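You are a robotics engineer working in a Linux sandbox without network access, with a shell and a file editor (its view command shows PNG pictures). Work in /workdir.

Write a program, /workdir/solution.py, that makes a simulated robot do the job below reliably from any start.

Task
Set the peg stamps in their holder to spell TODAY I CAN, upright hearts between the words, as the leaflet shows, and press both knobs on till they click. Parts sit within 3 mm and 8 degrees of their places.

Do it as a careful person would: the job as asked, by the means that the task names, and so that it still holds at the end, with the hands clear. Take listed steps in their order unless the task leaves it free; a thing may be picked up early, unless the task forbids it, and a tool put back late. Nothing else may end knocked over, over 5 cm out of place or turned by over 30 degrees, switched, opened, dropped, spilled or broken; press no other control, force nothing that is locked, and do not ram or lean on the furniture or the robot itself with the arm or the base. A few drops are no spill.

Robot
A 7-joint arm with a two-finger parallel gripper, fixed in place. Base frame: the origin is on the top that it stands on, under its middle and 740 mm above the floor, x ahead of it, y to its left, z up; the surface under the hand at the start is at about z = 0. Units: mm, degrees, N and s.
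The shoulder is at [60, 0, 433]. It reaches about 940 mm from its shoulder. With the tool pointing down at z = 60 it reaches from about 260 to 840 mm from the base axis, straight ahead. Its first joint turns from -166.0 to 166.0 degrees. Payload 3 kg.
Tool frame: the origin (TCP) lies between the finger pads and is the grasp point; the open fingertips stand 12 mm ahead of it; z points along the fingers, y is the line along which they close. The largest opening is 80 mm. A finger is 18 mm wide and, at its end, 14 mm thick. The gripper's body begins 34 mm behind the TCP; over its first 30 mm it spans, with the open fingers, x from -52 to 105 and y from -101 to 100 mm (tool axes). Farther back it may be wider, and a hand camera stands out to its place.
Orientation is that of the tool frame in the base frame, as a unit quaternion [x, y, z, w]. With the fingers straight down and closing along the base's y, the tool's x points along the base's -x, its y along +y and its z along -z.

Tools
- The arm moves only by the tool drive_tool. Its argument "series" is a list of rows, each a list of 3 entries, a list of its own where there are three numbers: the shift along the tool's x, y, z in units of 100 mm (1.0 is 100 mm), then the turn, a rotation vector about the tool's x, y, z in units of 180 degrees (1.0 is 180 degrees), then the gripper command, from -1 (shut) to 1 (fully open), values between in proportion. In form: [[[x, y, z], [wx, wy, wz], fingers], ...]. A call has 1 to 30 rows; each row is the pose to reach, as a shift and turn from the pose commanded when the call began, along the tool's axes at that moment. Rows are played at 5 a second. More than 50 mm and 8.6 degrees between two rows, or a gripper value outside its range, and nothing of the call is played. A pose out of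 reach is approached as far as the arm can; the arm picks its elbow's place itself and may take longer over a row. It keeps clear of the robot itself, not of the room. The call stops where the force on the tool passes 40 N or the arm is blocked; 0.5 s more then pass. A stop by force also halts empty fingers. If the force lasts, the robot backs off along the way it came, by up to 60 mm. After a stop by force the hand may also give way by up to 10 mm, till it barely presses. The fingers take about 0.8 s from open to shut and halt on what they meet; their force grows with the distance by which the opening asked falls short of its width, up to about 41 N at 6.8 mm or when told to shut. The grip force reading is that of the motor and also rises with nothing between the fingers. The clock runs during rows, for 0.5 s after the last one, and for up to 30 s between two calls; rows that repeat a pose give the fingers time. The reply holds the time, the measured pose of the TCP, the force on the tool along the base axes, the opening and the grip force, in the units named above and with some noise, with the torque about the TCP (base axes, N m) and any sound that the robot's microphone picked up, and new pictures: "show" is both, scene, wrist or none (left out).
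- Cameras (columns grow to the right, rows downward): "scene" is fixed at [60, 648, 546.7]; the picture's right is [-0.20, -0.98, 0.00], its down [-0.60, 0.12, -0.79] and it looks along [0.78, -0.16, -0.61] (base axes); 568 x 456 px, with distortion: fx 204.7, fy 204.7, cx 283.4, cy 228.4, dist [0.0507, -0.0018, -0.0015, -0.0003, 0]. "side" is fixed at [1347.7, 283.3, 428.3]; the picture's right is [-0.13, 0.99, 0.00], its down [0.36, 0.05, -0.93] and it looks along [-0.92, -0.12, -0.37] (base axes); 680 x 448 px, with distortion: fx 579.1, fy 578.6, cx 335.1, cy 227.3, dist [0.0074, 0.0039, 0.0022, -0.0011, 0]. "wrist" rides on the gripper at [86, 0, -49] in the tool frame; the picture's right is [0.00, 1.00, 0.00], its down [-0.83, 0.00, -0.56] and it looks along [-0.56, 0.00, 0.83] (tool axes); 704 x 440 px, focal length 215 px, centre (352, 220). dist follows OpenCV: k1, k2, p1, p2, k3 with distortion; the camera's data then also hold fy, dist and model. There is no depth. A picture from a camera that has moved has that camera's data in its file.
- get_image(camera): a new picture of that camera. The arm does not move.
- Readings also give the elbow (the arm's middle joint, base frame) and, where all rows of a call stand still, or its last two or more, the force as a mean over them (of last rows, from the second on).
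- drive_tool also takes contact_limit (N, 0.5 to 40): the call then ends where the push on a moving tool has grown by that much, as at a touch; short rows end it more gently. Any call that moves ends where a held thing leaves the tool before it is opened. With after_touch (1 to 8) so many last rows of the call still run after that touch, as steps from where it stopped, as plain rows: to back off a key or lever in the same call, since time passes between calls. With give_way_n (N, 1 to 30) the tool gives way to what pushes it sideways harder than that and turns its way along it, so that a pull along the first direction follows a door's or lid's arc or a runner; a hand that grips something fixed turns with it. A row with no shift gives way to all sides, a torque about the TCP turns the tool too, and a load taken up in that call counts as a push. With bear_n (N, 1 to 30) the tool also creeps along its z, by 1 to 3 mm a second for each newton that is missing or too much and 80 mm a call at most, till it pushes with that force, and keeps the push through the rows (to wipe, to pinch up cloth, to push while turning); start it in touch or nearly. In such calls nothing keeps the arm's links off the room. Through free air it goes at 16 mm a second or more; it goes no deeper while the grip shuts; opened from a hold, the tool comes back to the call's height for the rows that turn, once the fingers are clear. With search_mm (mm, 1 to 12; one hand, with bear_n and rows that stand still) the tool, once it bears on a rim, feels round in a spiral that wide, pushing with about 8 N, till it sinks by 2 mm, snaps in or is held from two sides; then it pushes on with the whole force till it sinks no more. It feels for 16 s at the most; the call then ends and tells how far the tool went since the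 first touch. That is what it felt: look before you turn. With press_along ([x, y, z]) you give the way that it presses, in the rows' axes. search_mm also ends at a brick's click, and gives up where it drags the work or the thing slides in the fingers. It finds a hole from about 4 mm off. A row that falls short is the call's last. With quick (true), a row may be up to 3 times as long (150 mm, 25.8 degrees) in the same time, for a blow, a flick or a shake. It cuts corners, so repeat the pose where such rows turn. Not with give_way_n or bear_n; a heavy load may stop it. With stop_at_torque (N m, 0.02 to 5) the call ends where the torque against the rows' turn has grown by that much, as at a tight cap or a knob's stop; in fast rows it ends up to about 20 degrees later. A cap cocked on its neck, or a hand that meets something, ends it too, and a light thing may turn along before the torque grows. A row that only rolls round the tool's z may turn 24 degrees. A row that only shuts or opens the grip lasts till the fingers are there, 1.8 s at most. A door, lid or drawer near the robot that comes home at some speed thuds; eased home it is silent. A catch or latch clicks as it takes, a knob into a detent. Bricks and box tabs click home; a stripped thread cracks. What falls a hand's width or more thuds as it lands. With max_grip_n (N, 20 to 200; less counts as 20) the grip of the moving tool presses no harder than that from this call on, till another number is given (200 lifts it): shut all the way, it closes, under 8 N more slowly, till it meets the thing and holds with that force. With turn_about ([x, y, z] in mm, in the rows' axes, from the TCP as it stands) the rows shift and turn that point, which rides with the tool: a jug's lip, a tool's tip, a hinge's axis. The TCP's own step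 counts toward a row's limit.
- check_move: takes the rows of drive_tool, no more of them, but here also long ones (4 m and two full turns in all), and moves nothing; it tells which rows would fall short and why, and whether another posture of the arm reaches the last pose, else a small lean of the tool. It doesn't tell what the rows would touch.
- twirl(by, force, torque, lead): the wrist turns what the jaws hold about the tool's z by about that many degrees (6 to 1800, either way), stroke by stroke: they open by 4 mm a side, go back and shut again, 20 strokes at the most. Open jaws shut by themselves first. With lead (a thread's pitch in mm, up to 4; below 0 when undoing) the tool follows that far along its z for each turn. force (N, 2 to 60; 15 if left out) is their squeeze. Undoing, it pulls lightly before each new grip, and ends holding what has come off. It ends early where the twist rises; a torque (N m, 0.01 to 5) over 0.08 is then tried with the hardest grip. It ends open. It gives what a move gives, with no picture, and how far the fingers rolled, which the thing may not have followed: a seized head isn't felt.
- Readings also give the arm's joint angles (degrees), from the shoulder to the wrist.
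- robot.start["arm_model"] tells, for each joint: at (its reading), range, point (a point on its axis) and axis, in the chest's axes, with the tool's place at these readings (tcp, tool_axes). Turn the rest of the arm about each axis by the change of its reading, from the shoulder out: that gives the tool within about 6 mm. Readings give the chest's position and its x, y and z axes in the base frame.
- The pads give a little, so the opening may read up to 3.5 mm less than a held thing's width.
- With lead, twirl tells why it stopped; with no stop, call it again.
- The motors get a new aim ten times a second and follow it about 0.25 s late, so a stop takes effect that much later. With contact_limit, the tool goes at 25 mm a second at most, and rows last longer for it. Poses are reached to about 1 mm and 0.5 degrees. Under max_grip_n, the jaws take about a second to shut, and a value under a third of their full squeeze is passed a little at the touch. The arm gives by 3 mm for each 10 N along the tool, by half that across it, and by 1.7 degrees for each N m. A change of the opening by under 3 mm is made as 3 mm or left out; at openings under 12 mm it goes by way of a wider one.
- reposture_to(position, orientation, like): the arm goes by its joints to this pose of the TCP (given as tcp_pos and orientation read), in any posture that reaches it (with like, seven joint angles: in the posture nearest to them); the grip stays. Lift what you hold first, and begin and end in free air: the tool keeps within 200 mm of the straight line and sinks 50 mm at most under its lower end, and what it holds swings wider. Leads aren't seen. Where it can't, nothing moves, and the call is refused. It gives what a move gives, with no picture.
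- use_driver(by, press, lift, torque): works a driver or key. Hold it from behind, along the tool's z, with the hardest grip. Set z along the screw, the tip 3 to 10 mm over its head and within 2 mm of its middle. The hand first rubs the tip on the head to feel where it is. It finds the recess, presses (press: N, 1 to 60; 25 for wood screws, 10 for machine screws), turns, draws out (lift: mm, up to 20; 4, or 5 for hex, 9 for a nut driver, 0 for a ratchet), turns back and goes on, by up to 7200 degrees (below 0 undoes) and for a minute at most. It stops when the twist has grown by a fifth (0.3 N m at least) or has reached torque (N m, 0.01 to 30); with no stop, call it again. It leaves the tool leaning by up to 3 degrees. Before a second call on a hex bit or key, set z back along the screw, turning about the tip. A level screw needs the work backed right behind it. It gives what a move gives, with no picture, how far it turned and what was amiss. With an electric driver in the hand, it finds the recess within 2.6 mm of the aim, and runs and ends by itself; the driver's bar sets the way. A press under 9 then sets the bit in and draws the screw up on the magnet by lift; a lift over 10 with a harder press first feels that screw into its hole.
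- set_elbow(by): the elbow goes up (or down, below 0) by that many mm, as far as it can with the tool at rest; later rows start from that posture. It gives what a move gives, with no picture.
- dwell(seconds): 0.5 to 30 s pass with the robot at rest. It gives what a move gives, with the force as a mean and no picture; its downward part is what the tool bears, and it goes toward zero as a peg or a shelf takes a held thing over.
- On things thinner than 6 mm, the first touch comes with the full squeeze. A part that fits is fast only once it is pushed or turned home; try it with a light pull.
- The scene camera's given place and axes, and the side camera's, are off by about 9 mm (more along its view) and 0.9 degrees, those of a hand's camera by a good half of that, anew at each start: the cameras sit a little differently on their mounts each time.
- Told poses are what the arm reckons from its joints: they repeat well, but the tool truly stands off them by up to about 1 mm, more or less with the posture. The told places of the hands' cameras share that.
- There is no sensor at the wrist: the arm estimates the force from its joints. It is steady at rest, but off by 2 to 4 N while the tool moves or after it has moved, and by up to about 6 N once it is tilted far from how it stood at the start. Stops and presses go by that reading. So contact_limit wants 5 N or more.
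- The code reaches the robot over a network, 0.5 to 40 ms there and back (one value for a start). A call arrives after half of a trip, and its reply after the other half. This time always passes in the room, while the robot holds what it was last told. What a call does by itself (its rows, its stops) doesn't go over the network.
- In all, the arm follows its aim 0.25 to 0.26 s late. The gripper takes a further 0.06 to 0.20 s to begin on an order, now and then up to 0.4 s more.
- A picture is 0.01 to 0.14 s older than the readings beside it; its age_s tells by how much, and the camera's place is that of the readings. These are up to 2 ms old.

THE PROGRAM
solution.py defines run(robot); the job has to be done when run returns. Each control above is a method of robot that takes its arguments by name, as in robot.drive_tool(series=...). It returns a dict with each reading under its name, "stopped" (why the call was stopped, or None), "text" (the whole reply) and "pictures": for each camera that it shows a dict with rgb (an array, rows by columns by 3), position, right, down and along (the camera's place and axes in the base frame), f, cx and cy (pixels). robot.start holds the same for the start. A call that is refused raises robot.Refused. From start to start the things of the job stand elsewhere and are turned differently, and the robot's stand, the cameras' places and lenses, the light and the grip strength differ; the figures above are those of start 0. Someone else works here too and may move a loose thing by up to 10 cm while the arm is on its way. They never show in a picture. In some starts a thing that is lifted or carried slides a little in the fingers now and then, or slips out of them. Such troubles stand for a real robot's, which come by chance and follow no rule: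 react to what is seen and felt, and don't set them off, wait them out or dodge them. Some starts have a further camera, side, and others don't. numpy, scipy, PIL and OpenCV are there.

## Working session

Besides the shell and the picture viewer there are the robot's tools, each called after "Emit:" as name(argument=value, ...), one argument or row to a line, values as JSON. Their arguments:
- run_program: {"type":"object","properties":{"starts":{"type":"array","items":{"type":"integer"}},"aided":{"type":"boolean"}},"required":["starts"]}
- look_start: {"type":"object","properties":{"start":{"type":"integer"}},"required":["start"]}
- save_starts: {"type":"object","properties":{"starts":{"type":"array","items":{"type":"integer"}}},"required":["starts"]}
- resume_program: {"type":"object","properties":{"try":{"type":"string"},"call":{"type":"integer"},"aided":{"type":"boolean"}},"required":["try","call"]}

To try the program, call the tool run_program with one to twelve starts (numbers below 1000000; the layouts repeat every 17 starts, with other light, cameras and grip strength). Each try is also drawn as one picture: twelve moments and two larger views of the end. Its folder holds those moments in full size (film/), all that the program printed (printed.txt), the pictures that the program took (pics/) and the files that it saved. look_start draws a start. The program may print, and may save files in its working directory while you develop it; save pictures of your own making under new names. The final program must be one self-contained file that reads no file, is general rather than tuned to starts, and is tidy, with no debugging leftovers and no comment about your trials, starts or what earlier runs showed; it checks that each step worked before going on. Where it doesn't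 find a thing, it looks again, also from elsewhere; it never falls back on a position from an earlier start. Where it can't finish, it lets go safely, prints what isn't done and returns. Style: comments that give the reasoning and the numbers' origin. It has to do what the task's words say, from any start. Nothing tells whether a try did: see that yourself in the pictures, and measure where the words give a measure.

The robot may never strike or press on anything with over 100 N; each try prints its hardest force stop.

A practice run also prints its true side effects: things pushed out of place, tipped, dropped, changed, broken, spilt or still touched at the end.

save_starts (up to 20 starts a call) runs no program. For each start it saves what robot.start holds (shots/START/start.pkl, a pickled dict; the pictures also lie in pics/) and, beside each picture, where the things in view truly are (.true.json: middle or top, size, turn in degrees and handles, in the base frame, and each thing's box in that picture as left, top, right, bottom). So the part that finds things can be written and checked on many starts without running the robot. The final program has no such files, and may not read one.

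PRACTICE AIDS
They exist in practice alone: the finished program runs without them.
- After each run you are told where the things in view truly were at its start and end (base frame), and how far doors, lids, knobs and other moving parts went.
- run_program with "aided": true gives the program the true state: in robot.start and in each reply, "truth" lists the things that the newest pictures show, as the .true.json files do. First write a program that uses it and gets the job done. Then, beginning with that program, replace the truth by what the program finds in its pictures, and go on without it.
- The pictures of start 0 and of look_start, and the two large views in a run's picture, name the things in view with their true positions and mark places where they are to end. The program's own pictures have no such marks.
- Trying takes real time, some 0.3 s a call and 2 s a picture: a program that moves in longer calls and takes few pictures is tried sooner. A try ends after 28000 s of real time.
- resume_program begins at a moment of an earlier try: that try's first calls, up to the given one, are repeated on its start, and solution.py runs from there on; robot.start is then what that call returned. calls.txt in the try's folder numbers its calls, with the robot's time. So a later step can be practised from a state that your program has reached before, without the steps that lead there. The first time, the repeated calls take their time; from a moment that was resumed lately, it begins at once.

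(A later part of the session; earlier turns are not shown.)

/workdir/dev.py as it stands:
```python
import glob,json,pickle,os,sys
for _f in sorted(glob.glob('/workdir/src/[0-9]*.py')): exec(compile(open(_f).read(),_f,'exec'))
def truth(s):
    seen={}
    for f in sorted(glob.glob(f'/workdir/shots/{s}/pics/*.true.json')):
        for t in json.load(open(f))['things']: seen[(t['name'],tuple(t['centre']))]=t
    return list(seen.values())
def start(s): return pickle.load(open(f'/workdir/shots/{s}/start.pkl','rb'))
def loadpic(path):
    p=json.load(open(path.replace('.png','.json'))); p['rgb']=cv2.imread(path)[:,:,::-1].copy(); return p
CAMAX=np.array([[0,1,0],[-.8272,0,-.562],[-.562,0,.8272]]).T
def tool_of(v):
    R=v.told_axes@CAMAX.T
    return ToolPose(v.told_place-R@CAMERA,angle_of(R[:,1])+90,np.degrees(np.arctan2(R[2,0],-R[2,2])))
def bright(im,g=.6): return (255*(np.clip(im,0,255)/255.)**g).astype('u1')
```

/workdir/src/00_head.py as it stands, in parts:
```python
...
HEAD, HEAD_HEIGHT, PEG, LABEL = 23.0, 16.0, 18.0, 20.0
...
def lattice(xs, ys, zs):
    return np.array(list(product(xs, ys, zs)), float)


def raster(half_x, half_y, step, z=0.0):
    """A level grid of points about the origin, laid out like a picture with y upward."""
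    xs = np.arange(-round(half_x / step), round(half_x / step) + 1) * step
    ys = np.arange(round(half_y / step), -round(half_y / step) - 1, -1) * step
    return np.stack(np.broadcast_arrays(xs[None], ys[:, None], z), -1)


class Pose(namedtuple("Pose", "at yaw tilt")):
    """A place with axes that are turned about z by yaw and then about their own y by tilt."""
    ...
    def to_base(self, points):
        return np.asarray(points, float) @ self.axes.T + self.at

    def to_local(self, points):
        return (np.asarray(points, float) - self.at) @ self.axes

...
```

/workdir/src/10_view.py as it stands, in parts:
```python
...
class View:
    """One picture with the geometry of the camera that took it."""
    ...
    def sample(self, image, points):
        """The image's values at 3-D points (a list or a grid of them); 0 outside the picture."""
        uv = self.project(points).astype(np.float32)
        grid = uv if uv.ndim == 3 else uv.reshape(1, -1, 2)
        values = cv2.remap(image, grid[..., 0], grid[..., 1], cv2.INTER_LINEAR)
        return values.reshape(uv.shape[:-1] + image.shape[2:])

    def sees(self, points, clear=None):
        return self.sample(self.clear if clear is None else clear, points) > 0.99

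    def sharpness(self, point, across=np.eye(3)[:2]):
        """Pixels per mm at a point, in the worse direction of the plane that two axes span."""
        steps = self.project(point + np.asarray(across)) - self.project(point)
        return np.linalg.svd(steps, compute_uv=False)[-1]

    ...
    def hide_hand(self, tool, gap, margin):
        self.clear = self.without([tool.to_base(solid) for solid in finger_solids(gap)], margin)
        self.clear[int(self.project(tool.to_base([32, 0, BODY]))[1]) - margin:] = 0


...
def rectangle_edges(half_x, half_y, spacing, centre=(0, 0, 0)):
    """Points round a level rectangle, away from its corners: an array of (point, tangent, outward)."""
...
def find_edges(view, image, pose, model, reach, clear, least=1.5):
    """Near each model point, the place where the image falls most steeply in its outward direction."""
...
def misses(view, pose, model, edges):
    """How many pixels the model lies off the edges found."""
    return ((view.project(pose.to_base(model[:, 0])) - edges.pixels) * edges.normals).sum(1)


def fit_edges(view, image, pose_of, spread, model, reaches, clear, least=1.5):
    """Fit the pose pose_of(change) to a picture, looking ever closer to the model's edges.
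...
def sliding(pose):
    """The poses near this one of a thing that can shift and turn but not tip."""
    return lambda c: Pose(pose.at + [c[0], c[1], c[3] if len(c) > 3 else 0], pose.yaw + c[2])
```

Emit:
run_program(
  starts=[3,5,9,16],
  aided=true,
)

```text
start 3: the program ran to its end; ended at 83 s after 54 calls; force stops 0; side effects: none; picture: runs/006_start3/film.png
truly, at the start (base frame, mm): stamp holder middle [426.0, 334.0, 19.0], turned 46.0 degrees; letter t stamp middle [624.0, 475.0, 22.0], turned -173.0 degrees; letter o stamp middle [241.0, 166.0, 22.0], turned 50.0 degrees; letter d stamp middle [384.0, 112.0, 22.0], turned -121.0 degrees; letter a stamp middle [739.0, 477.0, 22.0], turned 40.0 degrees; letter y stamp middle [342.0, 68.0, 22.0], turned 46.0 degrees; heart stamp middle [243.0, 67.0, 22.0], turned -134.0 degrees; letter i stamp middle [689.0, 525.0, 22.0], turned 51.0 degrees; heart stamp middle [634.0, 369.0, 22.0], turned 46.0 degrees; letter c stamp middle [267.0, 116.0, 22.0], turned -22.0 degrees; letter a stamp middle [186.0, 104.0, 22.0], turned -127.0 degrees; letter n stamp middle [590.0, 524.0, 22.0], turned 42.0 degrees; holder knob middle [474.0, 204.0, 22.0], turned 46.0 degrees; holder knob middle [567.0, 304.0, 22.0], turned -176.0 degrees; letter b stamp middle [293.0, 18.0, 22.0], turned 46.0 degrees; stamping board middle [451.0, 310.0, 3.0], turned 46.0 degrees
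truly, at the end (base frame, mm): stamp holder middle [426.0, 334.0, 19.0], turned 46.0 degrees; letter t stamp middle [624.0, 475.0, 22.0], turned -173.0 degrees; letter o stamp middle [241.0, 166.0, 22.0], turned 50.0 degrees; letter d stamp middle [384.0, 112.0, 22.0], turned -121.0 degrees; letter a stamp middle [739.0, 477.0, 22.0], turned 40.0 degrees; letter y stamp middle [342.0, 68.0, 22.0], turned 46.0 degrees; heart stamp middle [243.0, 67.0, 22.0], turned -134.0 degrees; letter i stamp middle [689.0, 525.0, 22.0], turned 51.0 degrees; heart stamp middle [634.0, 369.0, 22.0], turned 46.0 degrees; letter c stamp middle [267.0, 116.0, 22.0], turned -22.0 degrees; letter a stamp middle [186.0, 104.0, 22.0], turned -127.0 degrees; letter n stamp middle [590.0, 524.0, 22.0], turned 42.0 degrees; holder knob middle [474.0, 204.0, 22.0], turned 46.0 degrees; holder knob middle [567.0, 304.0, 22.0], turned -176.0 degrees; letter b stamp middle [293.0, 18.0, 22.0], turned 46.0 degrees; stamping board middle [451.0, 310.0, 3.0], turned 46.0 degrees
ten [  55.   41.  -14.  111.   12.   28. -121.] [  42.   40.   -1.  111.   -6.   28. -109.] [-0.1  0.3 -0.4]
  mv t48 [631.2 471.5 141. ] 264.4 -8.5 err [-0.4  0.1  0.2] F [-1.6, -0.5, -0.1] gap 80.0 0.1 q [44, 54, -6, 81, 18, 40, -57]   
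  mv t50 [689.4 509.1 153.1] 225.0 -15.0 err [-0.6  0.4 -0.4] F [-1.6, 0.6, -2.1] gap 80.0 0.0 q [49, 64, -15, 65, 22, 38, -17]   
  straighten [ 49.  64. -15.  65.  22.  38. -17.] [38. 63.  1. 65.  1. 37. -7.] [-0.4 -0.   0.1]
  pic 6
  mv t54 [671.8 508.2 118.1] 301.0 -2.5 err [-0.   0.3  0.2] F [-0.9, 0.4, -2.5] gap 80.0 0.1 q [34, 78, 14, 39, -12, 64, -79]   
  mv t55 [668.3 508.  111.1] 316.2 0.0 err [ 0.  -0.1 -0.2] F [-0.4, -0.2, -0.4] gap 80.0 0.1 q [34, 77, 14, 41, -15, 62, -92]   
  straighten [ 34.  77.  14.  41. -15.  62. -92.] [ 40.  76.   0.  42.  -0.  62. -96.] [-0.3  0.2  0.9]
  pic 7
  mv t59 [560.  368.7 110.3] 245.1 4.8 err [-0.6 -0.   0. ] F [-0.4, -0.4, 0.0] gap 80.0 0.2 q [51, 44, -14, 105, 13, 36, -36]   
  straighten [ 51.  44. -14. 105.  13.  36. -36.] [ 38.  43.  -2. 105.  -2.  36. -26.] [-0.3 -0.  -0.2]
  mv t62 [451.6 229.5 109.5] 174.0 9.6 err [-0.3 -0.5  0.1] F [0.1, 0.6, -0.8] gap 80.0 0.0 q [38, 27, -7, 138, 23, 24, 17]   
  straighten [ 38.  27.  -7. 138.  23.  24.  17.] [ 24.  27.   6. 138.   7.  23.  28.] [-0.6  0.   0. ]
  mv t66 [343.3  90.2 108.7] 102.9 14.5 err [ 0.6 -0.   0.4] F [1.3, -0.6, 0.0] gap 80.0 0.0 q [-19, 23, 40, 161, 74, 0, 22]   
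  straighten [-19.  23.  40. 161.  74.  -0.  22.] [-31.  24.  34. 169.  -7.  -6.  84.] [-0.2 -0.  -0.4]
  mv t69 [331.3  74.7 108.6] 95.0 15.0 err [-0.6  0.5 -0.1] F [0.2, 0.4, -1.2] gap 80.0 0.0 q [-35, 25, 34, 172, -5, -10, 87]   
  straighten [-35.  25.  34. 172.  -5. -10.  87.] [-35.  25.  34. 172.  -5. -10.  87.] [ 0.4  0.3 -0. ]
  pic 8
  mv t73 [318.1  85.3 102.1] 165.6 15.0 err [ 0.6 -0.4  0.2] F [-0.1, 0.8, -0.1] gap 80.0 0.0 q [-28, 22, 30, 164, -31, 13, 47]   
  straighten [-28.  22.  30. 164. -31.  13.  47.] [ -1.  18.  17. 166.  14.  10.  16.] [ 0.2  0.1 -0.1]
  mv t77 [305.   95.8  95.6] 236.2 15.0 err [-0.1  0.3  0.4] F [0.2, -0.1, -1.8] gap 80.0 0.1 q [29, 19, -10, 165, -35, 10, -2]   
  straighten [ 29.  19. -10. 165. -35.  10.  -2.] [ 45.  20. -19. 167.  -7.   8. -22.] [-0.1  0.2  0.1]
  mv t81 [294.8 104.   90.5] 291.2 15.0 err [ 0.5  0.5 -0.3] F [-0.3, 0.4, -2.3] gap 80.0 0.1 q [75, 30, -43, 170, -31, -11, -45]   
  straighten [ 75.  30. -43. 170. -31. -11. -45.] [ 66.  27. -20. 171.  22. -11. -86.] [ 0.5 -0.1  0.5]
  pic 9

start 5: the program ran to its end; ended at 62 s after 40 calls; force stops 0; side effects: none; picture: runs/006_start5/film.png
truly, at the start (base frame, mm): stamp holder middle [508.0, 202.0, 19.0], turned -179.0 degrees; letter t stamp middle [267.0, 245.0, 22.0], turned 101.0 degrees; letter o stamp middle [759.0, 190.0, 22.0], turned -175.0 degrees; letter d stamp middle [677.0, 329.0, 22.0], turned -89.0 degrees; letter a stamp middle [187.0, 323.0, 22.0], turned 175.0 degrees; letter y stamp middle [757.0, 330.0, 22.0], turned -179.0 degrees; heart stamp middle [828.0, 261.0, 22.0], turned 1.0 degrees; letter i stamp middle [188.0, 253.0, 22.0], turned -174.0 degrees; heart stamp middle [357.0, 327.0, 22.0],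 turned -95.0 degrees; letter c stamp middle [775.0, 256.0, 22.0], turned 172.0 degrees; letter a stamp middle [829.0, 191.0, 22.0], turned -176.0 degrees; letter n stamp middle [259.0, 184.0, 22.0], turned 177.0 degrees; holder knob middle [545.0, 311.0, 22.0], turned 66.0 degrees; holder knob middle [434.0, 308.0, 22.0], turned -143.0 degrees; stamping board middle [508.0, 237.0, 3.0], turned -179.0 degrees; prompt stamp leaflet middle [398.0, -54.0, 133.0], turned 179.0 degrees
truly, at the end (base frame, mm): stamp holder middle [508.0, 202.0, 19.0], turned -179.0 degrees; letter t stamp middle [267.0, 245.0, 22.0], turned 101.0 degrees; letter o stamp middle [759.0, 190.0, 22.0], turned -175.0 degrees; letter d stamp middle [677.0, 329.0, 22.0], turned -89.0 degrees; letter a stamp middle [187.0, 323.0, 22.0], turned 175.0 degrees; letter y stamp middle [757.0, 330.0, 22.0], turned -179.0 degrees; heart stamp middle [828.0, 261.0, 22.0], turned 1.0 degrees; letter i stamp middle [188.0, 253.0, 22.0], turned -174.0 degrees; heart stamp middle [357.0, 327.0, 22.0], turned -95.0 degrees; letter c stamp middle [775.0, 256.0, 22.0], turned 172.0 degrees; letter a stamp middle [829.0, 191.0, 22.0], turned -176.0 degrees; letter n stamp middle [259.0, 184.0, 22.0], turned 177.0 degrees; holder knob middle [545.0, 311.0, 22.0], turned 66.0 degrees; holder knob middle [434.0, 308.0, 22.0], turned -143.0 degrees; letter r stamp middle [189.0, 183.0, 22.0], turned -179.0 degrees; letter e stamp middle [257.0, 324.0, 22.0], turned -172.0 degrees
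4 192.  118. ] 217.7 0.0 err [0.5 0.4 0.1] F [0.4, -0.1, -0.1] gap 80.2 0.0 q [37, 29, -11, 135, 19, 17, -29]   
  straighten [ 37.  29. -11. 135.  19.  17. -29.] [ 22.  28.   0. 135.  -0.  16. -15.] [ 0.3 -0.1  0.2]
  mv t29 [533.3 189.  118. ] 146.6 0.0 err [ 0.4 -0.  -0.1] F [-0.4, 0.7, -0.6] gap 80.2 0.1 q [37, 31, -12, 132, 20, 19, 40]   
  straighten [ 37.  31. -12. 132.  20.  19.  40.] [ 23.  30.  -1. 133.   1.  18.  54.] [ 0.4 -0.  -0.2]
  mv t32 [540.3 187.7 118. ] 115.0 0.0 err [ 0.2  0.2 -0.4] F [-0.5, -0.5, 0.0] gap 80.2 0.1 q [29, 30, -6, 132, 11, 18, 78]   
  pic 4
  mv t34 [506.8 198.   97.4] 180.0 15.0 err [-0.3 -0.5 -0.1] F [-0.1, 0.4, -2.3] gap 80.2 0.0 q [10, 34, 11, 126, -2, 34, 22]   
  pic 5
cal [-0.5   2.67  1.99 -0.35 -0.46 -0.53] Pose(at=array([507.80831642, 202.44651397,  21.20492294]), yaw=180.52146898429493, tilt=0.0) [1.   0.99 1.   1.  ] [np.float64(0.92), np.float64(0.98), np.float64(0.98), np.float64(0.99)] Pose(at=array([504., 244.,   6.]), yaw=180.0, tilt=0.0)
  mv t41 [803.7 266.  129.2] 180.0 0.0 err [-0.2 -0.5 -0.1] F [0.8, 1.4, -0.7] gap 80.2 0.0 q [17, 72, 5, 47, -6, 61, 22]   
  pic 6
  mv t44 [799.  254.2 114.1] 105.0 0.0 err [0.  0.8 0.3] F [0.3, 2.0, -1.1] gap 80.2 0.1 q [22, 71, -6, 51, 6, 58, 92]   
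  mv t45 [798.  251.8 111.1] 90.0 0.0 err [ 0.2 -0.1 -0.2] F [-0.6, 2.4, -1.4] gap 80.2 0.0 q [23, 71, -8, 52, 9, 57, 106]   
  pic 7
  mv t47 [643.  255.6 115.9] 161.5 0.0 err [-0.5 -0.7 -0.6] F [0.1, 2.2, -0.9] gap 80.2 0.1 q [18, 43, 6, 105, -8, 31, 47]   
  mv t50 [487.9 259.3 120.7] 232.9 0.0 err [-0.2  0.2  0.2] F [0.4, 0.5, -0.7] gap 80.2 0.0 q [9, 30, 18, 134, -28, 19, -2]   
  straighten [  9.  30.  18. 134. -28.  19.  -2.] [ 31.  28.   0. 135.   0.  17. -22.] [-0.1  0.3  0.6]
  mv t53 [332.9 263.1 125.5] 304.4 0.0 err [-0.4  0.3 -0.3] F [0.4, 1.3, -0.4] gap 80.2 0.0 q [29, 19, 9, 156, -26, 6, -61]   
  straighten [ 29.  19.   9. 156. -26.   6. -61.] [ 43.  18.   1. 157.   0.   5. -81.] [-0.1  0.2  0.1]
  mv t57 [212.3 266.  129.2] 360.0 0.0 err [-0.4  0.1  0.3] F [-1.0, 0.9, -1.2] gap 80.2 0.2 q [58, 13, -4, 169, -24, -2, -102]   
  straighten [  58.   13.   -4.  169.  -24.   -2. -102.] [  60.   13.   -2.  169.  -10.   -2. -112.] [-0.1 -0.  -0.2]
  pic 8
  mv t61 [181.7 259.9 111.1] 425.0 0.0 err [-0.2 -0.1  0.1] F [0.0, 2.5, -1.2] gap 80.2 0.1 q [72, 19, -17, 168, -39, -8, -150]   
  straighten [  72.   19.  -17.  168.  -39.   -8. -150.] [  70.   18.  -12.  170.  -25.   -8. -161.] [ 0.2 -0.2 -0.3]
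  pic 9

start 9: the program ran to its end; ended at 78 s after 49 calls; force stops 0; side effects: none; picture: runs/006_start9/film.png
truly, at the start (base frame, mm): stamp holder middle [494.0, -231.0, 19.0], turned -1.0 degrees; letter t stamp middle [739.0, -281.0, 22.0], turned 81.0 degrees; letter o stamp middle [245.0, -209.0, 22.0], turned 3.0 degrees; letter d stamp middle [321.0, -351.0, 22.0], turned 89.0 degrees; letter a stamp middle [827.0, -352.0, 22.0], turned -126.0 degrees; letter y stamp middle [241.0, -349.0, 22.0], turned -1.0 degrees; heart stamp middle [165.0, -263.0, 22.0], turned -54.0 degrees; letter i stamp middle [813.0, -294.0, 22.0], turned 4.0 degrees; heart stamp middle [661.0, -360.0, 22.0], turned -1.0 degrees; letter c stamp middle [243.0, -279.0, 22.0], turned -91.0 degrees; letter a stamp middle [183.0, -202.0, 22.0], turned -15.0 degrees; letter n stamp middle [745.0, -222.0, 22.0], turned -5.0 degrees; holder knob middle [431.0, -354.0, 22.0], turned -1.0 degrees; holder knob middle [551.0, -357.0, 22.0], turned -1.0 degrees; letter b stamp middle [171.0, -348.0, 22.0], turned -1.0 degrees; stamping board middle [493.0, -266.0, 3.0], turned -1.0 degrees
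truly, at the end (base frame, mm): stamp holder middle [494.0, -231.0, 19.0], turned -1.0 degrees; letter t stamp middle [739.0, -281.0, 22.0], turned 81.0 degrees; letter o stamp middle [245.0, -209.0, 22.0], turned 3.0 degrees; letter d stamp middle [321.0, -351.0, 22.0], turned 89.0 degrees; letter a stamp middle [827.0, -352.0, 22.0], turned -126.0 degrees; letter y stamp middle [241.0, -349.0, 22.0], turned -1.0 degrees; heart stamp middle [165.0, -263.0, 22.0], turned -54.0 degrees; letter i stamp middle [813.0, -294.0, 22.0], turned 4.0 degrees; heart stamp middle [661.0, -360.0, 22.0], turned -1.0 degrees; letter c stamp middle [243.0, -279.0, 22.0], turned -91.0 degrees; letter a stamp middle [183.0, -202.0, 22.0], turned -15.0 degrees; letter n stamp middle [745.0, -222.0, 22.0], turned -5.0 degrees; holder knob middle [431.0, -354.0, 22.0], turned -1.0 degrees; holder knob middle [551.0, -357.0, 22.0], turned -1.0 degrees; letter b stamp middle [171.0, -348.0, 22.0], turned -1.0 degrees; stamping board middle [493.0, -266.0, 3.0], turned -1.0 degrees
yaw=358.5311965942383, tilt=0.0)
  mv t43 [ 646.2 -237.1  113.3] 256.4 7.5 err [-0.5  0.  -0.4] F [0.9, -2.2, -0.1] gap 79.9 0.1 q [8, 49, -30, 105, 28, 33, -112]   
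  straighten [   8.   49.  -30.  105.   28.   33. -112.] [-16.  43.  -5. 106.  -9.  30. -89.] [ 0.2  0.1 -0.2]
  mv t48 [ 797.7 -280.2  129.2] 179.2 0.0 err [ 0.3 -0.2 -0.3] F [-1.3, 0.0, 1.8] gap 79.9 0.1 q [-15, 73, -11, 47, 12, 61, -24]   
  pic 6
  mv t50 [ 793.3 -268.3  114.1] 253.6 0.0 err [-0.1 -0.7  0. ] F [0.7, -0.2, 1.5] gap 79.9 0.0 q [-20, 71, 0, 52, 0, 57, -94]   
  mv t51 [ 792.4 -265.9  111.1] 268.5 0.0 err [-0.4  0.3  0. ] F [0.6, 0.1, 0.9] gap 79.9 0.1 q [-21, 70, 2, 53, -3, 57, -108]   
  pic 7
  mv t54 [ 624.4 -278.4  116.3] 197.6 0.0 err [-0.7 -0.3  0.4] F [1.4, 0.1, -0.7] gap 79.9 0.0 q [-15, 43, -11, 107, 15, 31, -54]   
  straighten [-15.  43. -11. 107.  15.  31. -54.] [-26.  42.   0. 107.  -0.  31. -44.] [-0.3 -0.2  0.2]
  mv t57 [ 456.5 -290.8  121.6] 126.7 0.0 err [-0.7  0.1 -0.6] F [1.6, -1.2, 2.7] gap 79.9 0.1 q [-21, 28, -12, 136, 21, 17, 2]   
  straighten [-21.  28. -12. 136.  21.  17.   2.] [-35.  28.  -1. 136.   1.  16.  17.] [0.5 0.1 0. ]
  mv t61 [ 288.6 -303.2  126.9] 55.8 0.0 err [-0.4  0.3 -0.2] F [0.4, -1.3, 1.6] gap 79.9 0.0 q [-37, 18, -9, 156, 27, 7, 51]   
  straighten [-37.  18.  -9. 156.  27.   7.  51.] [-54.  18.   0. 157.  -3.   5.  73.] [0.1 0.2 0.2]
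  mv t64 [ 213.9 -308.7  129.2] 24.2 0.0 err [-0.1 -0.1  0.5] F [0.2, -0.2, 0.4] gap 79.9 0.1 q [-59, 15, -2, 163, 10, 2, 85]   
  pic 8
  mv t66 [ 213.5 -294.1  123.9] 95.2 0.0 err [-0.3  0.2  0.2] F [1.1, -0.5, 1.5] gap 79.9 0.0 q [-67, 16, -1, 164, -19, 0, 36]   
  straighten [-67.  16.  -1. 164. -19.  -0.  36.] [-62.  16.  -0. 165.  -0.  -1.  22.] [ 0.3 -0.  -0. ]
  mv t70 [ 213.1 -279.4  118.7] 166.1 0.0 err [-0.1 -0.   0.2] F [-0.2, -0.5, -0.6] gap 79.9 0.1 q [-66, 17, -4, 165, -32, -2, -23]   
  straighten [-66.  17.  -4. 165. -32.  -2. -23.] [-62.  16.   2. 167.   3.  -3. -50.] [ 0.2 -0.  -0.3]
  mv t73 [ 212.6 -264.7  113.4] 237.0 0.0 err [ 0.1 -0.2  0.2] F [-1.1, -1.7, 0.1] gap 79.9 0.0 q [-59, 18, -9, 167, -31, -5, -94]   
  straighten [-59.  18.  -9. 167. -31.  -5. -94.] [ -60.   17.   -4.  168.  -15.   -5. -106.] [-0.   0.   0.1]
  mv t76 [ 212.4 -258.2  111.1] 268.5 0.0 err [ 0.1 -0.   0.1] F [-1.8, -1.8, 0.4] gap 79.9 0.0 q [-56, 18, -10, 168, -30, -6, -125]   
  straighten [ -56.   18.  -10.  168.  -30.   -6. -125.] [ -57.   18.   -7.  168.  -18.   -6. -134.] [-0.1  0.3 -0.2]
  pic 9

start 16: the program ran to its end; ended at 83 s after 52 calls; force stops 0; side effects: none; picture: runs/006_start16/film.png
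truly, at the start (base frame, mm): stamp holder middle [449.0, -310.0, 19.0], turned -43.0 degrees; letter t stamp middle [318.0, -101.0, 22.0], turned 138.0 degrees; letter o stamp middle [641.0, -489.0, 22.0], turned 142.0 degrees; letter d stamp middle [676.0, -332.0, 22.0], turned -132.0 degrees; letter a stamp middle [314.0, -2.0, 22.0], turned 132.0 degrees; letter y stamp middle [735.0, -386.0, 22.0], turned 138.0 degrees; heart stamp middle [740.0, -485.0, 22.0], turned -42.0 degrees; letter i stamp middle [267.0, -70.0, 22.0], turned -23.0 degrees; heart stamp middle [425.0, -103.0, 22.0], turned 138.0 degrees; letter c stamp middle [668.0, -444.0, 22.0], turned 73.0 degrees; letter a stamp middle [694.0, -512.0, 22.0], turned -116.0 degrees; letter n stamp middle [263.0, -133.0, 22.0], turned -77.0 degrees; holder knob middle [595.0, -258.0, 22.0], turned 138.0 degrees; holder knob middle [506.0, -177.0, 22.0], turned 138.0 degrees; stamping board middle [490.0, -284.0, 3.0], turned 138.0 degrees; letter e stamp middle [366.0, -49.0, 22.0], turned 145.0 degrees
truly, at the end (base frame, mm): stamp holder middle [449.0, -310.0, 19.0], turned -43.0 degrees; letter t stamp middle [318.0, -101.0, 22.0], turned 138.0 degrees; letter o stamp middle [641.0, -489.0, 22.0], turned 142.0 degrees; letter d stamp middle [676.0, -332.0, 22.0], turned -132.0 degrees; letter a stamp middle [314.0, -2.0, 22.0], turned 132.0 degrees; letter y stamp middle [735.0, -386.0, 22.0], turned 138.0 degrees; heart stamp middle [740.0, -485.0, 22.0], turned -42.0 degrees; letter i stamp middle [267.0, -70.0, 22.0], turned -23.0 degrees; heart stamp middle [425.0, -103.0, 22.0], turned 138.0 degrees; letter c stamp middle [668.0, -444.0, 22.0], turned 73.0 degrees; letter a stamp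 middle [694.0, -512.0, 22.0], turned -116.0 degrees; letter n stamp middle [263.0, -133.0, 22.0], turned -77.0 degrees; holder knob middle [595.0, -258.0, 22.0], turned 138.0 degrees; holder knob middle [506.0, -177.0, 22.0], turned 138.0 degrees; letter e stamp middle [366.0, -49.0, 22.0], turned 145.0 degrees; letter r stamp middle [220.0, -105.0, 22.0], turned 138.0 degrees
2, 34, 2, 124, -2, 37, 3]   
  pic 5
cal [-7.61  8.32  3.51  0.14 -0.24  0.7 ] Pose(at=array([ 449.37498009, -310.6513217 ,   21.64412277]), yaw=136.69307430344392, tilt=0.0) [1.   0.94 1.   1.  ] [np.float64(0.98), np.float64(0.99), np.float64(1.0), np.float64(1.0)] Pose(at=array([ 490.38894653, -283.79699707,    6.        ]), yaw=138.12213134765625, tilt=0.0)
  mv t50 [ 723.5 -471.6  153.1] 136.5 -15.0 err [-0.2  0.  -0.1] F [-0.6, 2.9, -1.8] gap 80.1 0.0 q [-35, 64, -1, 63, -2, 38, 10]   
  pic 6
  mv t52 [ 716.3 -460.4  150.2] 62.9 -2.5 err [-0.3 -0.1  0.2] F [-0.5, -0.4, -0.6] gap 80.1 0.0 q [-30, 77, -12, 36, 10, 68, 81]   
  mv t54 [ 714.9 -458.2  149.6] 48.1 0.0 err [-0.5  0.1  0.3] F [0.1, -0.3, -0.3] gap 80.1 0.1 q [-30, 75, -13, 39, 14, 67, 93]   
  pic 7
  mv t56 [ 598.7 -333.3  150.6] 118.8 -4.4 err [-0.2  0.3  0.7] F [-0.9, -0.1, 1.1] gap 80.1 0.1 q [-29, 38, -2, 110, -2, 28, 32]   
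  mv t58 [ 482.5 -208.4  151.6] 189.4 -8.7 err [ 0.3  0.5 -0.2] F [0.2, -2.6, 0.3] gap 80.1 0.0 q [-52, 22, 20, 145, -16, 7, -28]   
  straighten [-52.  22.  20. 145. -16.   7. -28.] [-39.  21.  12. 146.   8.   7. -45.] [0.1 0.3 0.1]
  mv t62 [366.3 -83.5 152.7] 260.1 -13.1 err [-0.8  0.5  0. ] F [1.2, 0.0, -1.6] gap 80.1 0.1 q [-86, 16, 59, 168, -6, 8, -103]   
  straighten [ -86.   16.   59.  168.   -6.    8. -103.] [ -20.    7.    9.  164.   52.   15. -143.] [ 0.3  0.  -0.1]
  mv t66 [314.7 -28.  153.1] 291.5 -15.0 err [-0.4 -0.  -0.1] F [-0.2, 0.1, 1.0] gap 80.1 0.0 q [-17, 2, 14, 172, 46, 18, -160]   
  pic 8
  mv t69 [ 371.2 -110.2  153.1] 221.3 -5.4 err [ 0.2 -0.2 -0.1] F [-1.8, 0.0, -0.8] gap 80.1 0.1 q [-12, 9, 1, 165, 47, 6, -99]   
  straighten [-12.   9.   1. 165.  47.   6. -99.] [-48.   9.  28. 168.  15.   2. -76.] [0.  0.1 0.4]
  mv t73 [ 427.6 -192.4  153.1] 151.1 4.3 err [-0.  -0.4 -0.4] F [-1.5, 1.8, 0.1] gap 80.1 0.1 q [-12, 16, -14, 149, 12, 20, -7]   
  straighten [-12.  16. -14. 149.  12.  20.  -7.] [-26.  15.  -1. 150.   1.  19.   0.] [ 0.7 -0.4  0.7]
  mv t77 [ 484.1 -274.7  153.1] 80.9 13.9 err [-0.1 -0.2  0.3] F [0.4, 0.2, -1.0] gap 80.1 0.1 q [-31, 25, -4, 130, 26, 34, 42]   
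  mv t78 [ 490.4 -283.8  153.1] 73.1 15.0 err [ 0.1 -0.3  0.5] F [0.6, 0.4, 0.4] gap 80.1 0.0 q [-31, 26, -4, 128, 30, 34, 46]   
  mv t80 [319.1 -75.7  90.5] 73.1 15.0 err [-0.9  0.1  0.3] F [1.4, -1.7, 0.0] gap 80.1 0.1 q [-43, 25, 30, 158, 98, 2, -7]   
  straighten [-43.  25.  30. 158.  98.   2.  -7.] [-59.  28.  24. 170. -16. -11.  85.] [-0.3 -0.   0.2]
  pic 9
```

```bash
cd /workdir; grep -h "^cal" runs/006*/printed.txt | cut -c1-150; cat >> dev.py <<'E'
def runviews(d,mount=None):
    R=[pickle.load(open(f,'rb')) for f in sorted(glob.glob(f'/workdir/runs/{d}/v*.pkl'))]
    m=R[-1]['mount'] if mount is None else mount; out=[]
    for r in R:
        v=View(r['pic'],m); v.hide_hand(tool_of(v),r['gap'],4); v.rec=r; out.append(v)
    return out
def sheet(ims,n,path='v/a.png'):
    ims=list(ims); ims+=[ims[0]*0]*(-len(ims)%n)
    cv2.imwrite(path,np.vstack([np.hstack(ims[i:i+n]) for i in range(0,len(ims),n)])[...,::-1] if ims[0].ndim==3 else np.vstack([np.hstack(ims[i:i+n]) for i in range(0,len(ims),n)]))
E
cat > t4.py <<'E'
from dev import *
vs=runviews('006_start5')[2:]+runviews('006_start3')[6:]
sheet([bright(v.rgb*(.5+.5*v.clear[...,None]),.75) for v in vs],3)
E
python3 t4.py
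```

```text
cal [-7.61  8.32  3.51  0.14 -0.24  0.7 ] Pose(at=array([ 449.37498009, -310.6513217 ,   21.64412277]), yaw=136.69307430344392, tilt=0.0) [1.   0.94 1
cal [-1.48 -1.51 -2.32  0.79  0.35 -0.17] Pose(at=array([426.66184449, 334.33937956,  21.60528674]), yaw=46.30003728517026, tilt=0.0) [1. 1. 1. 1.] [n
cal [-0.5   2.67  1.99 -0.35 -0.46 -0.53] Pose(at=array([507.80831642, 202.44651397,  21.20492294]), yaw=180.52146898429493, tilt=0.0) [1.   0.99 1.  
cal [-1.91 -6.7   3.13 -0.1  -0.7   0.15] Pose(at=array([ 494.55257944, -230.2658942 ,   21.57994127]), yaw=358.47346049200496, tilt=0.0) [1.   0.98 1
```

View /workdir/v/a.png

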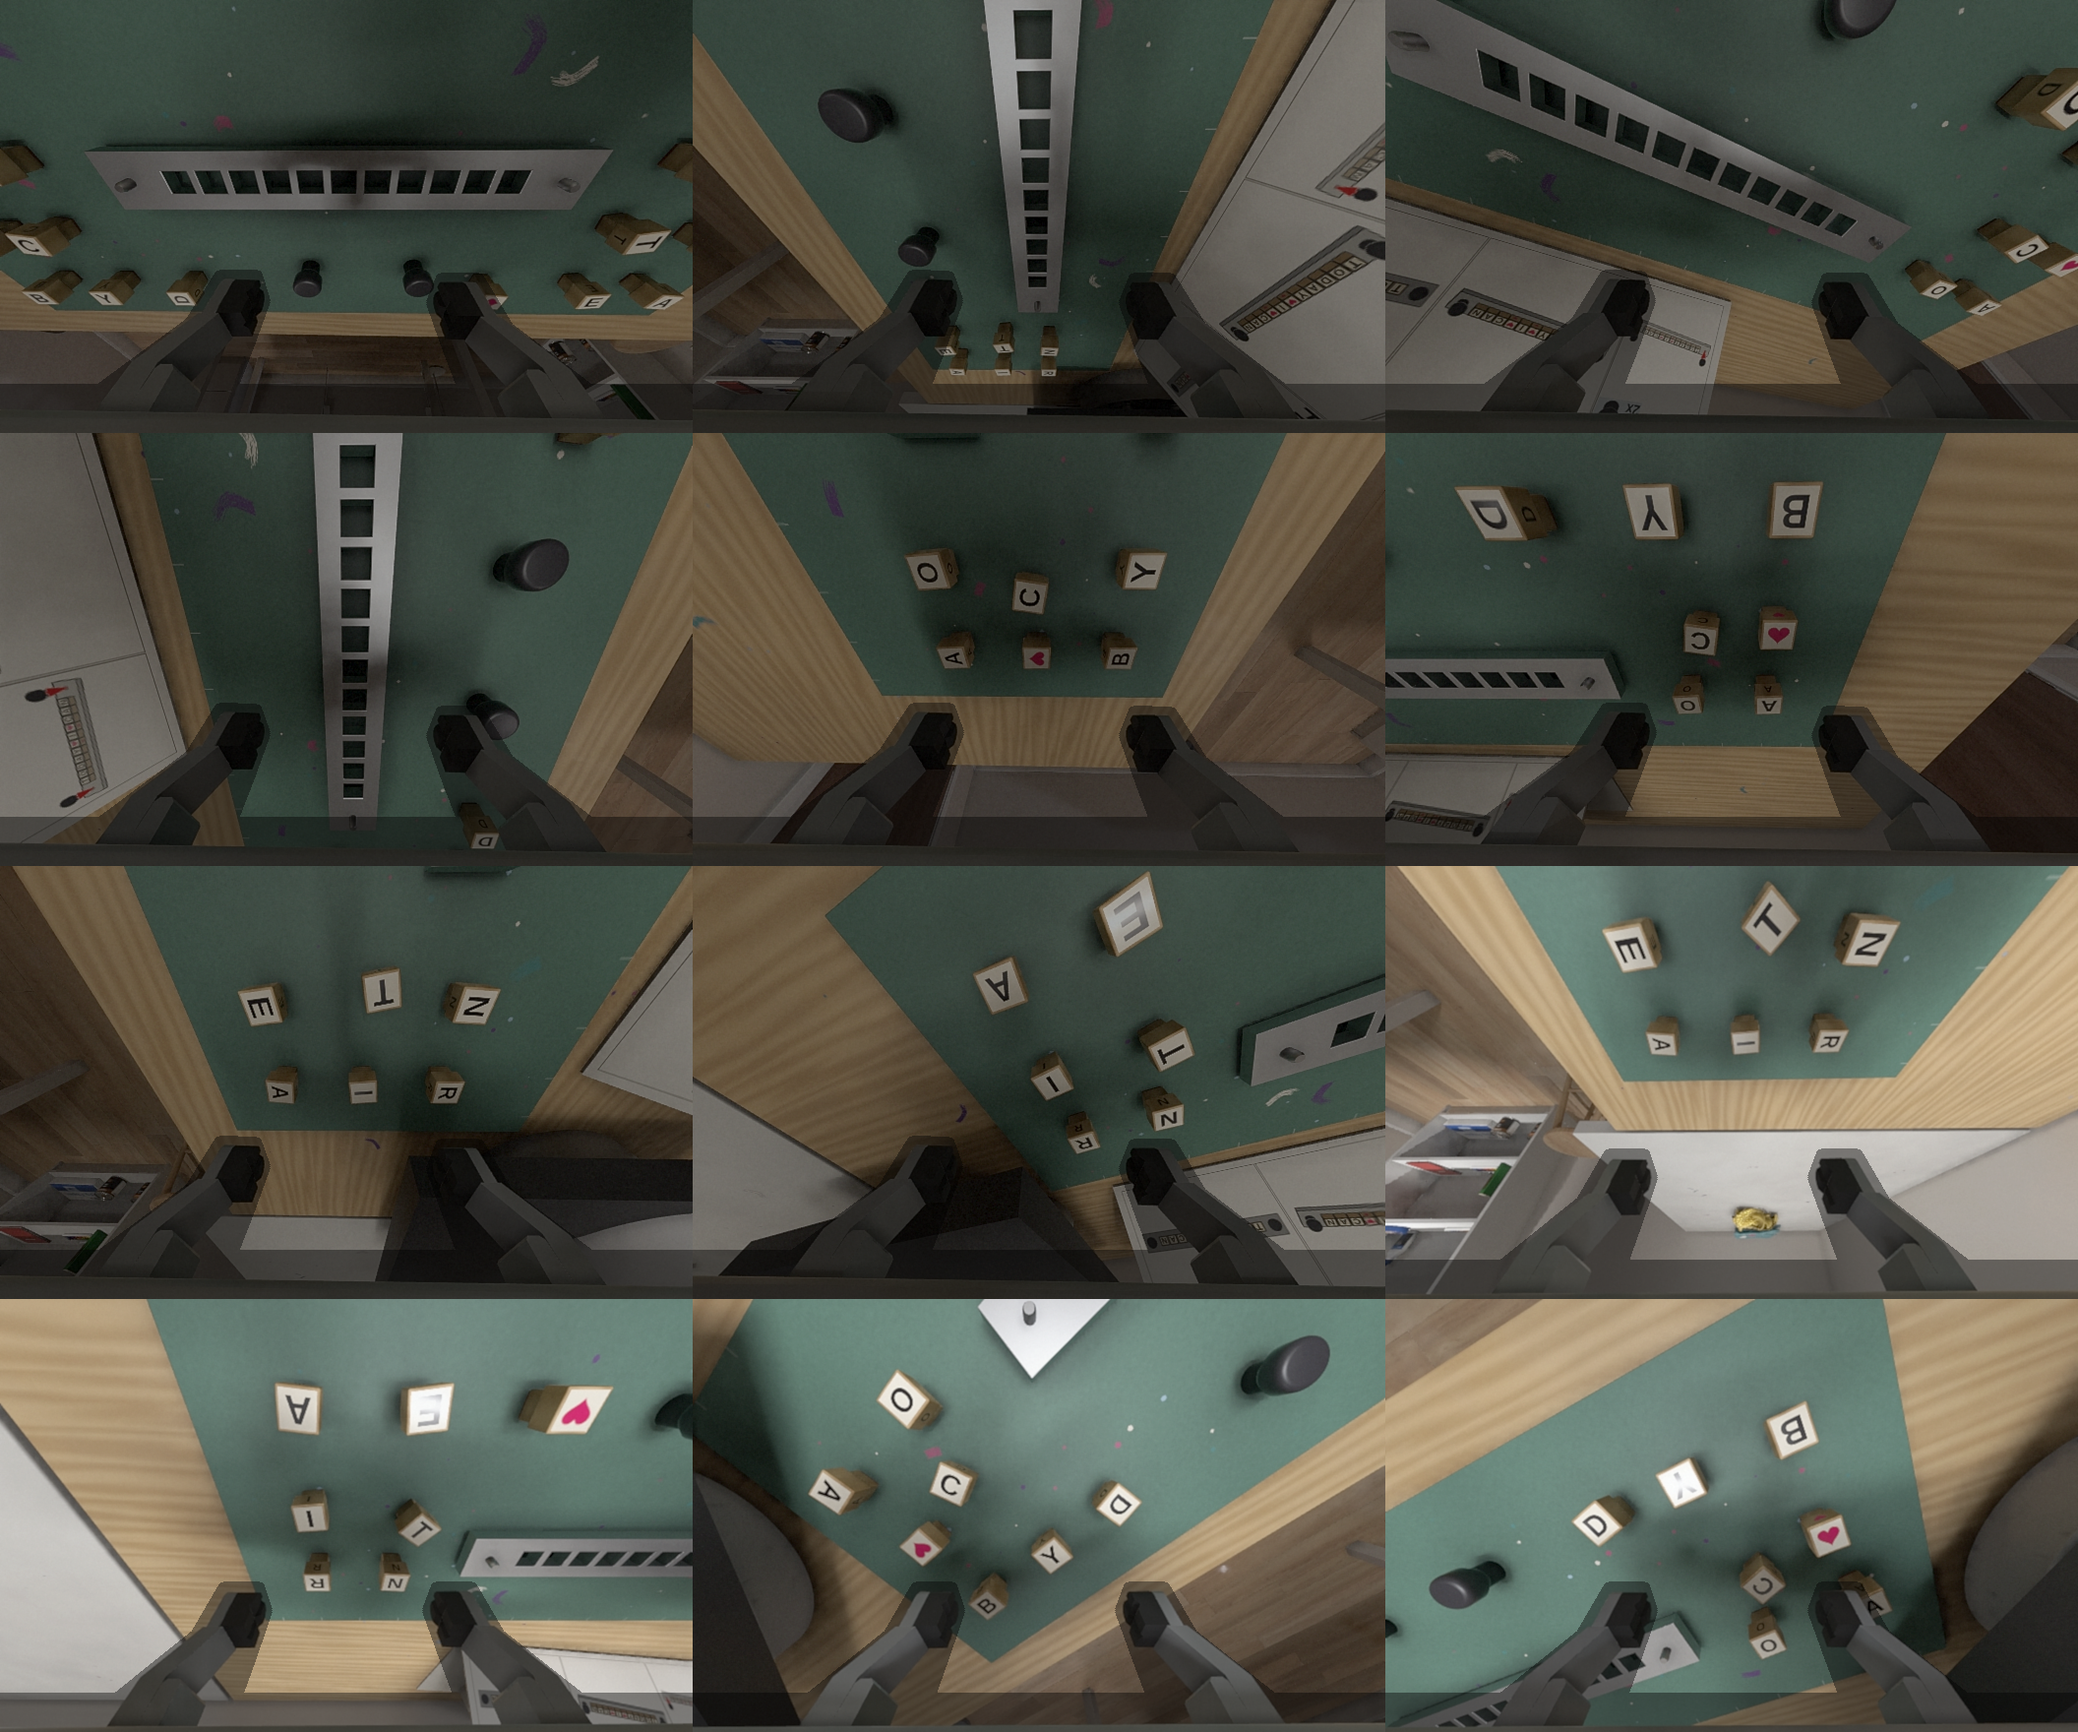

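```bash
cd /workdir; cat > t5.py <<'E'
from dev import *
from collections import defaultdict
def gl(n): return '*' if 'heart' in n else n.split()[1].upper()
acc=defaultdict(list); faces=defaultdict(list); zs=[]
model=rectangle_edges(LABEL/2,LABEL/2,2)
for s in (3,5,9,16):
    vs=runviews(f'006_start{s}'); T={}
    for v in vs:
        for t in v.rec['truth']:
            if t['name'].endswith(' stamp'): T[tuple(t['centre'])]=t
    for t in T.values():
        obs=[]
        for v in vs:
            p=Pose([*t['centre'][:2],37],t['yaw'])
            if not v.sees(p.to_base(lattice([-13,13],[-13,13],[0]))).all() or v.sharpness(p.at)<1.0: continue
            q,sh=fit_edges(v,v.blue,sliding(p),[3,3,5],model,(2.5,2,1.5),v.clear,3)
            if sh<.9: continue
            obs.append((v,find_edges(v,v.blue,q,model,1.5,v.clear,3)[0]))
            im=v.sample(v.rgb,q.to_base(raster(14,14,.125))); w=np.percentile(im[40:-40,40:-40],85,axis=(0,1))
            if im[60:-60,60:-60,1].min()<.4*w[1]: acc[gl(t['name'])].append(im/w*230)
            d=q.to_local(v.place)
            if d[1]<-.55*np.linalg.norm(d):
                g=raster(14,18,.125)[...,[0,2,1]]+[0,-11.5,-15]; im=v.sample(v.rgb,q.to_base(g)); faces[gl(t['name'])].append(im/np.median(im[60:140,40:-40,0])*170)
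        if len(obs)>=3:
            def f(c):
                m=model.copy(); m[:,0]*=c[4]/LABEL
                return np.concatenate([misses(v,sliding(p)(c[:4]),m,e)*e.weights for v,e in obs])
            r=least_squares(f,[0,0,0,0,20],loss='cauchy',f_scale=.3); zs.append([s,*r.x])
zs=np.array(zs)
for s in (3,5,9,16): print(s,zs[zs[:,0]==s].mean(0).round(2),zs[zs[:,0]==s].std(0).round(2))
print({k:len(v) for k,v in acc.items()},{k:len(v) for k,v in faces.items()})
M={k:np.mean(v,0) for k,v in acc.items()}; pickle.dump(M,open('tops.pkl','wb'))
ims=[]
for k in sorted(M):
    im=np.clip(M[k],0,255).astype('u1')
    for i in range(-10,11,5): im[112-8*i,::4]=(0,200,255); im[::4,112+8*i]=(0,200,255)
    ims.append(im)
sheet(ims,6)
ims=[]
for k in 'ION*AD':
    im=np.clip(np.mean(faces[k],0),0,255).astype('u1')
    for i in range(0,31,5): im[24+8*i,::4]=(0,200,255)
    for i in range(-10,11,5): im[::4,112+8*i]=(0,200,255)
    ims.append(im)
a=cv2.imread('v/a.png'); cv2.imwrite('v/a.png',np.vstack([a,np.hstack(ims)[...,::-1]]))
E
python3 t5.py
```

```text
3 [nan nan nan nan nan nan] [nan nan nan nan nan nan]
5 [nan nan nan nan nan nan] [nan nan nan nan nan nan]
9 [ 9.    0.25  0.09 -0.56  0.44 20.52] [0. 0. 0. 0. 0. 0.]
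16 [nan nan nan nan nan nan] [nan nan nan nan nan nan]
{'T': 6, 'O': 4, 'D': 7, 'A': 7, '*': 8, 'I': 4, 'C': 7, 'N': 4, 'E': 6, 'B': 4, 'Y': 5, 'R': 1} {'D': 2}/workdir/t5.py:30: RuntimeWarning: Mean of empty slice.
  for s in (3,5,9,16): print(s,zs[zs[:,0]==s].mean(0).round(2),zs[zs[:,0]==s].std(0).round(2))
numpy/_core/_methods.py:136: RuntimeWarning: invalid value encountered in divide
  ret = um.true_divide(
numpy/_core/_methods.py:222: RuntimeWarning: Degrees of freedom <= 0 for slice
  ret = _var(a, axis=axis, dtype=dtype, out=out, ddof=ddof,
numpy/_core/_methods.py:180: RuntimeWarning: invalid value encountered in divide
  arrmean = um.true_divide(arrmean, div, out=arrmean,
numpy/_core/_methods.py:211: RuntimeWarning: invalid value encountered in divide
  ret = um.true_divide(
numpy/_core/fromnumeric.py:3860: RuntimeWarning: Mean of empty slice.
  return _methods._mean(a, axis=axis, dtype=dtype,
numpy/_core/_methods.py:144: RuntimeWarning: invalid value encountered in scalar divide
  ret = ret.dtype.type(ret / rcount)
/workdir/t5.py:41: RuntimeWarning: invalid value encountered in cast
  im=np.clip(np.mean(faces[k],0),0,255).astype('u1')
Traceback (most recent call last):
  File "/workdir/t5.py", line 42, in <module>
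    for i in range(0,31,5): im[24+8*i,::4]=(0,200,255)
                            ~~^^^^^^^^^^^^
TypeError: 'numpy.uint8' object does not support item assignment
```

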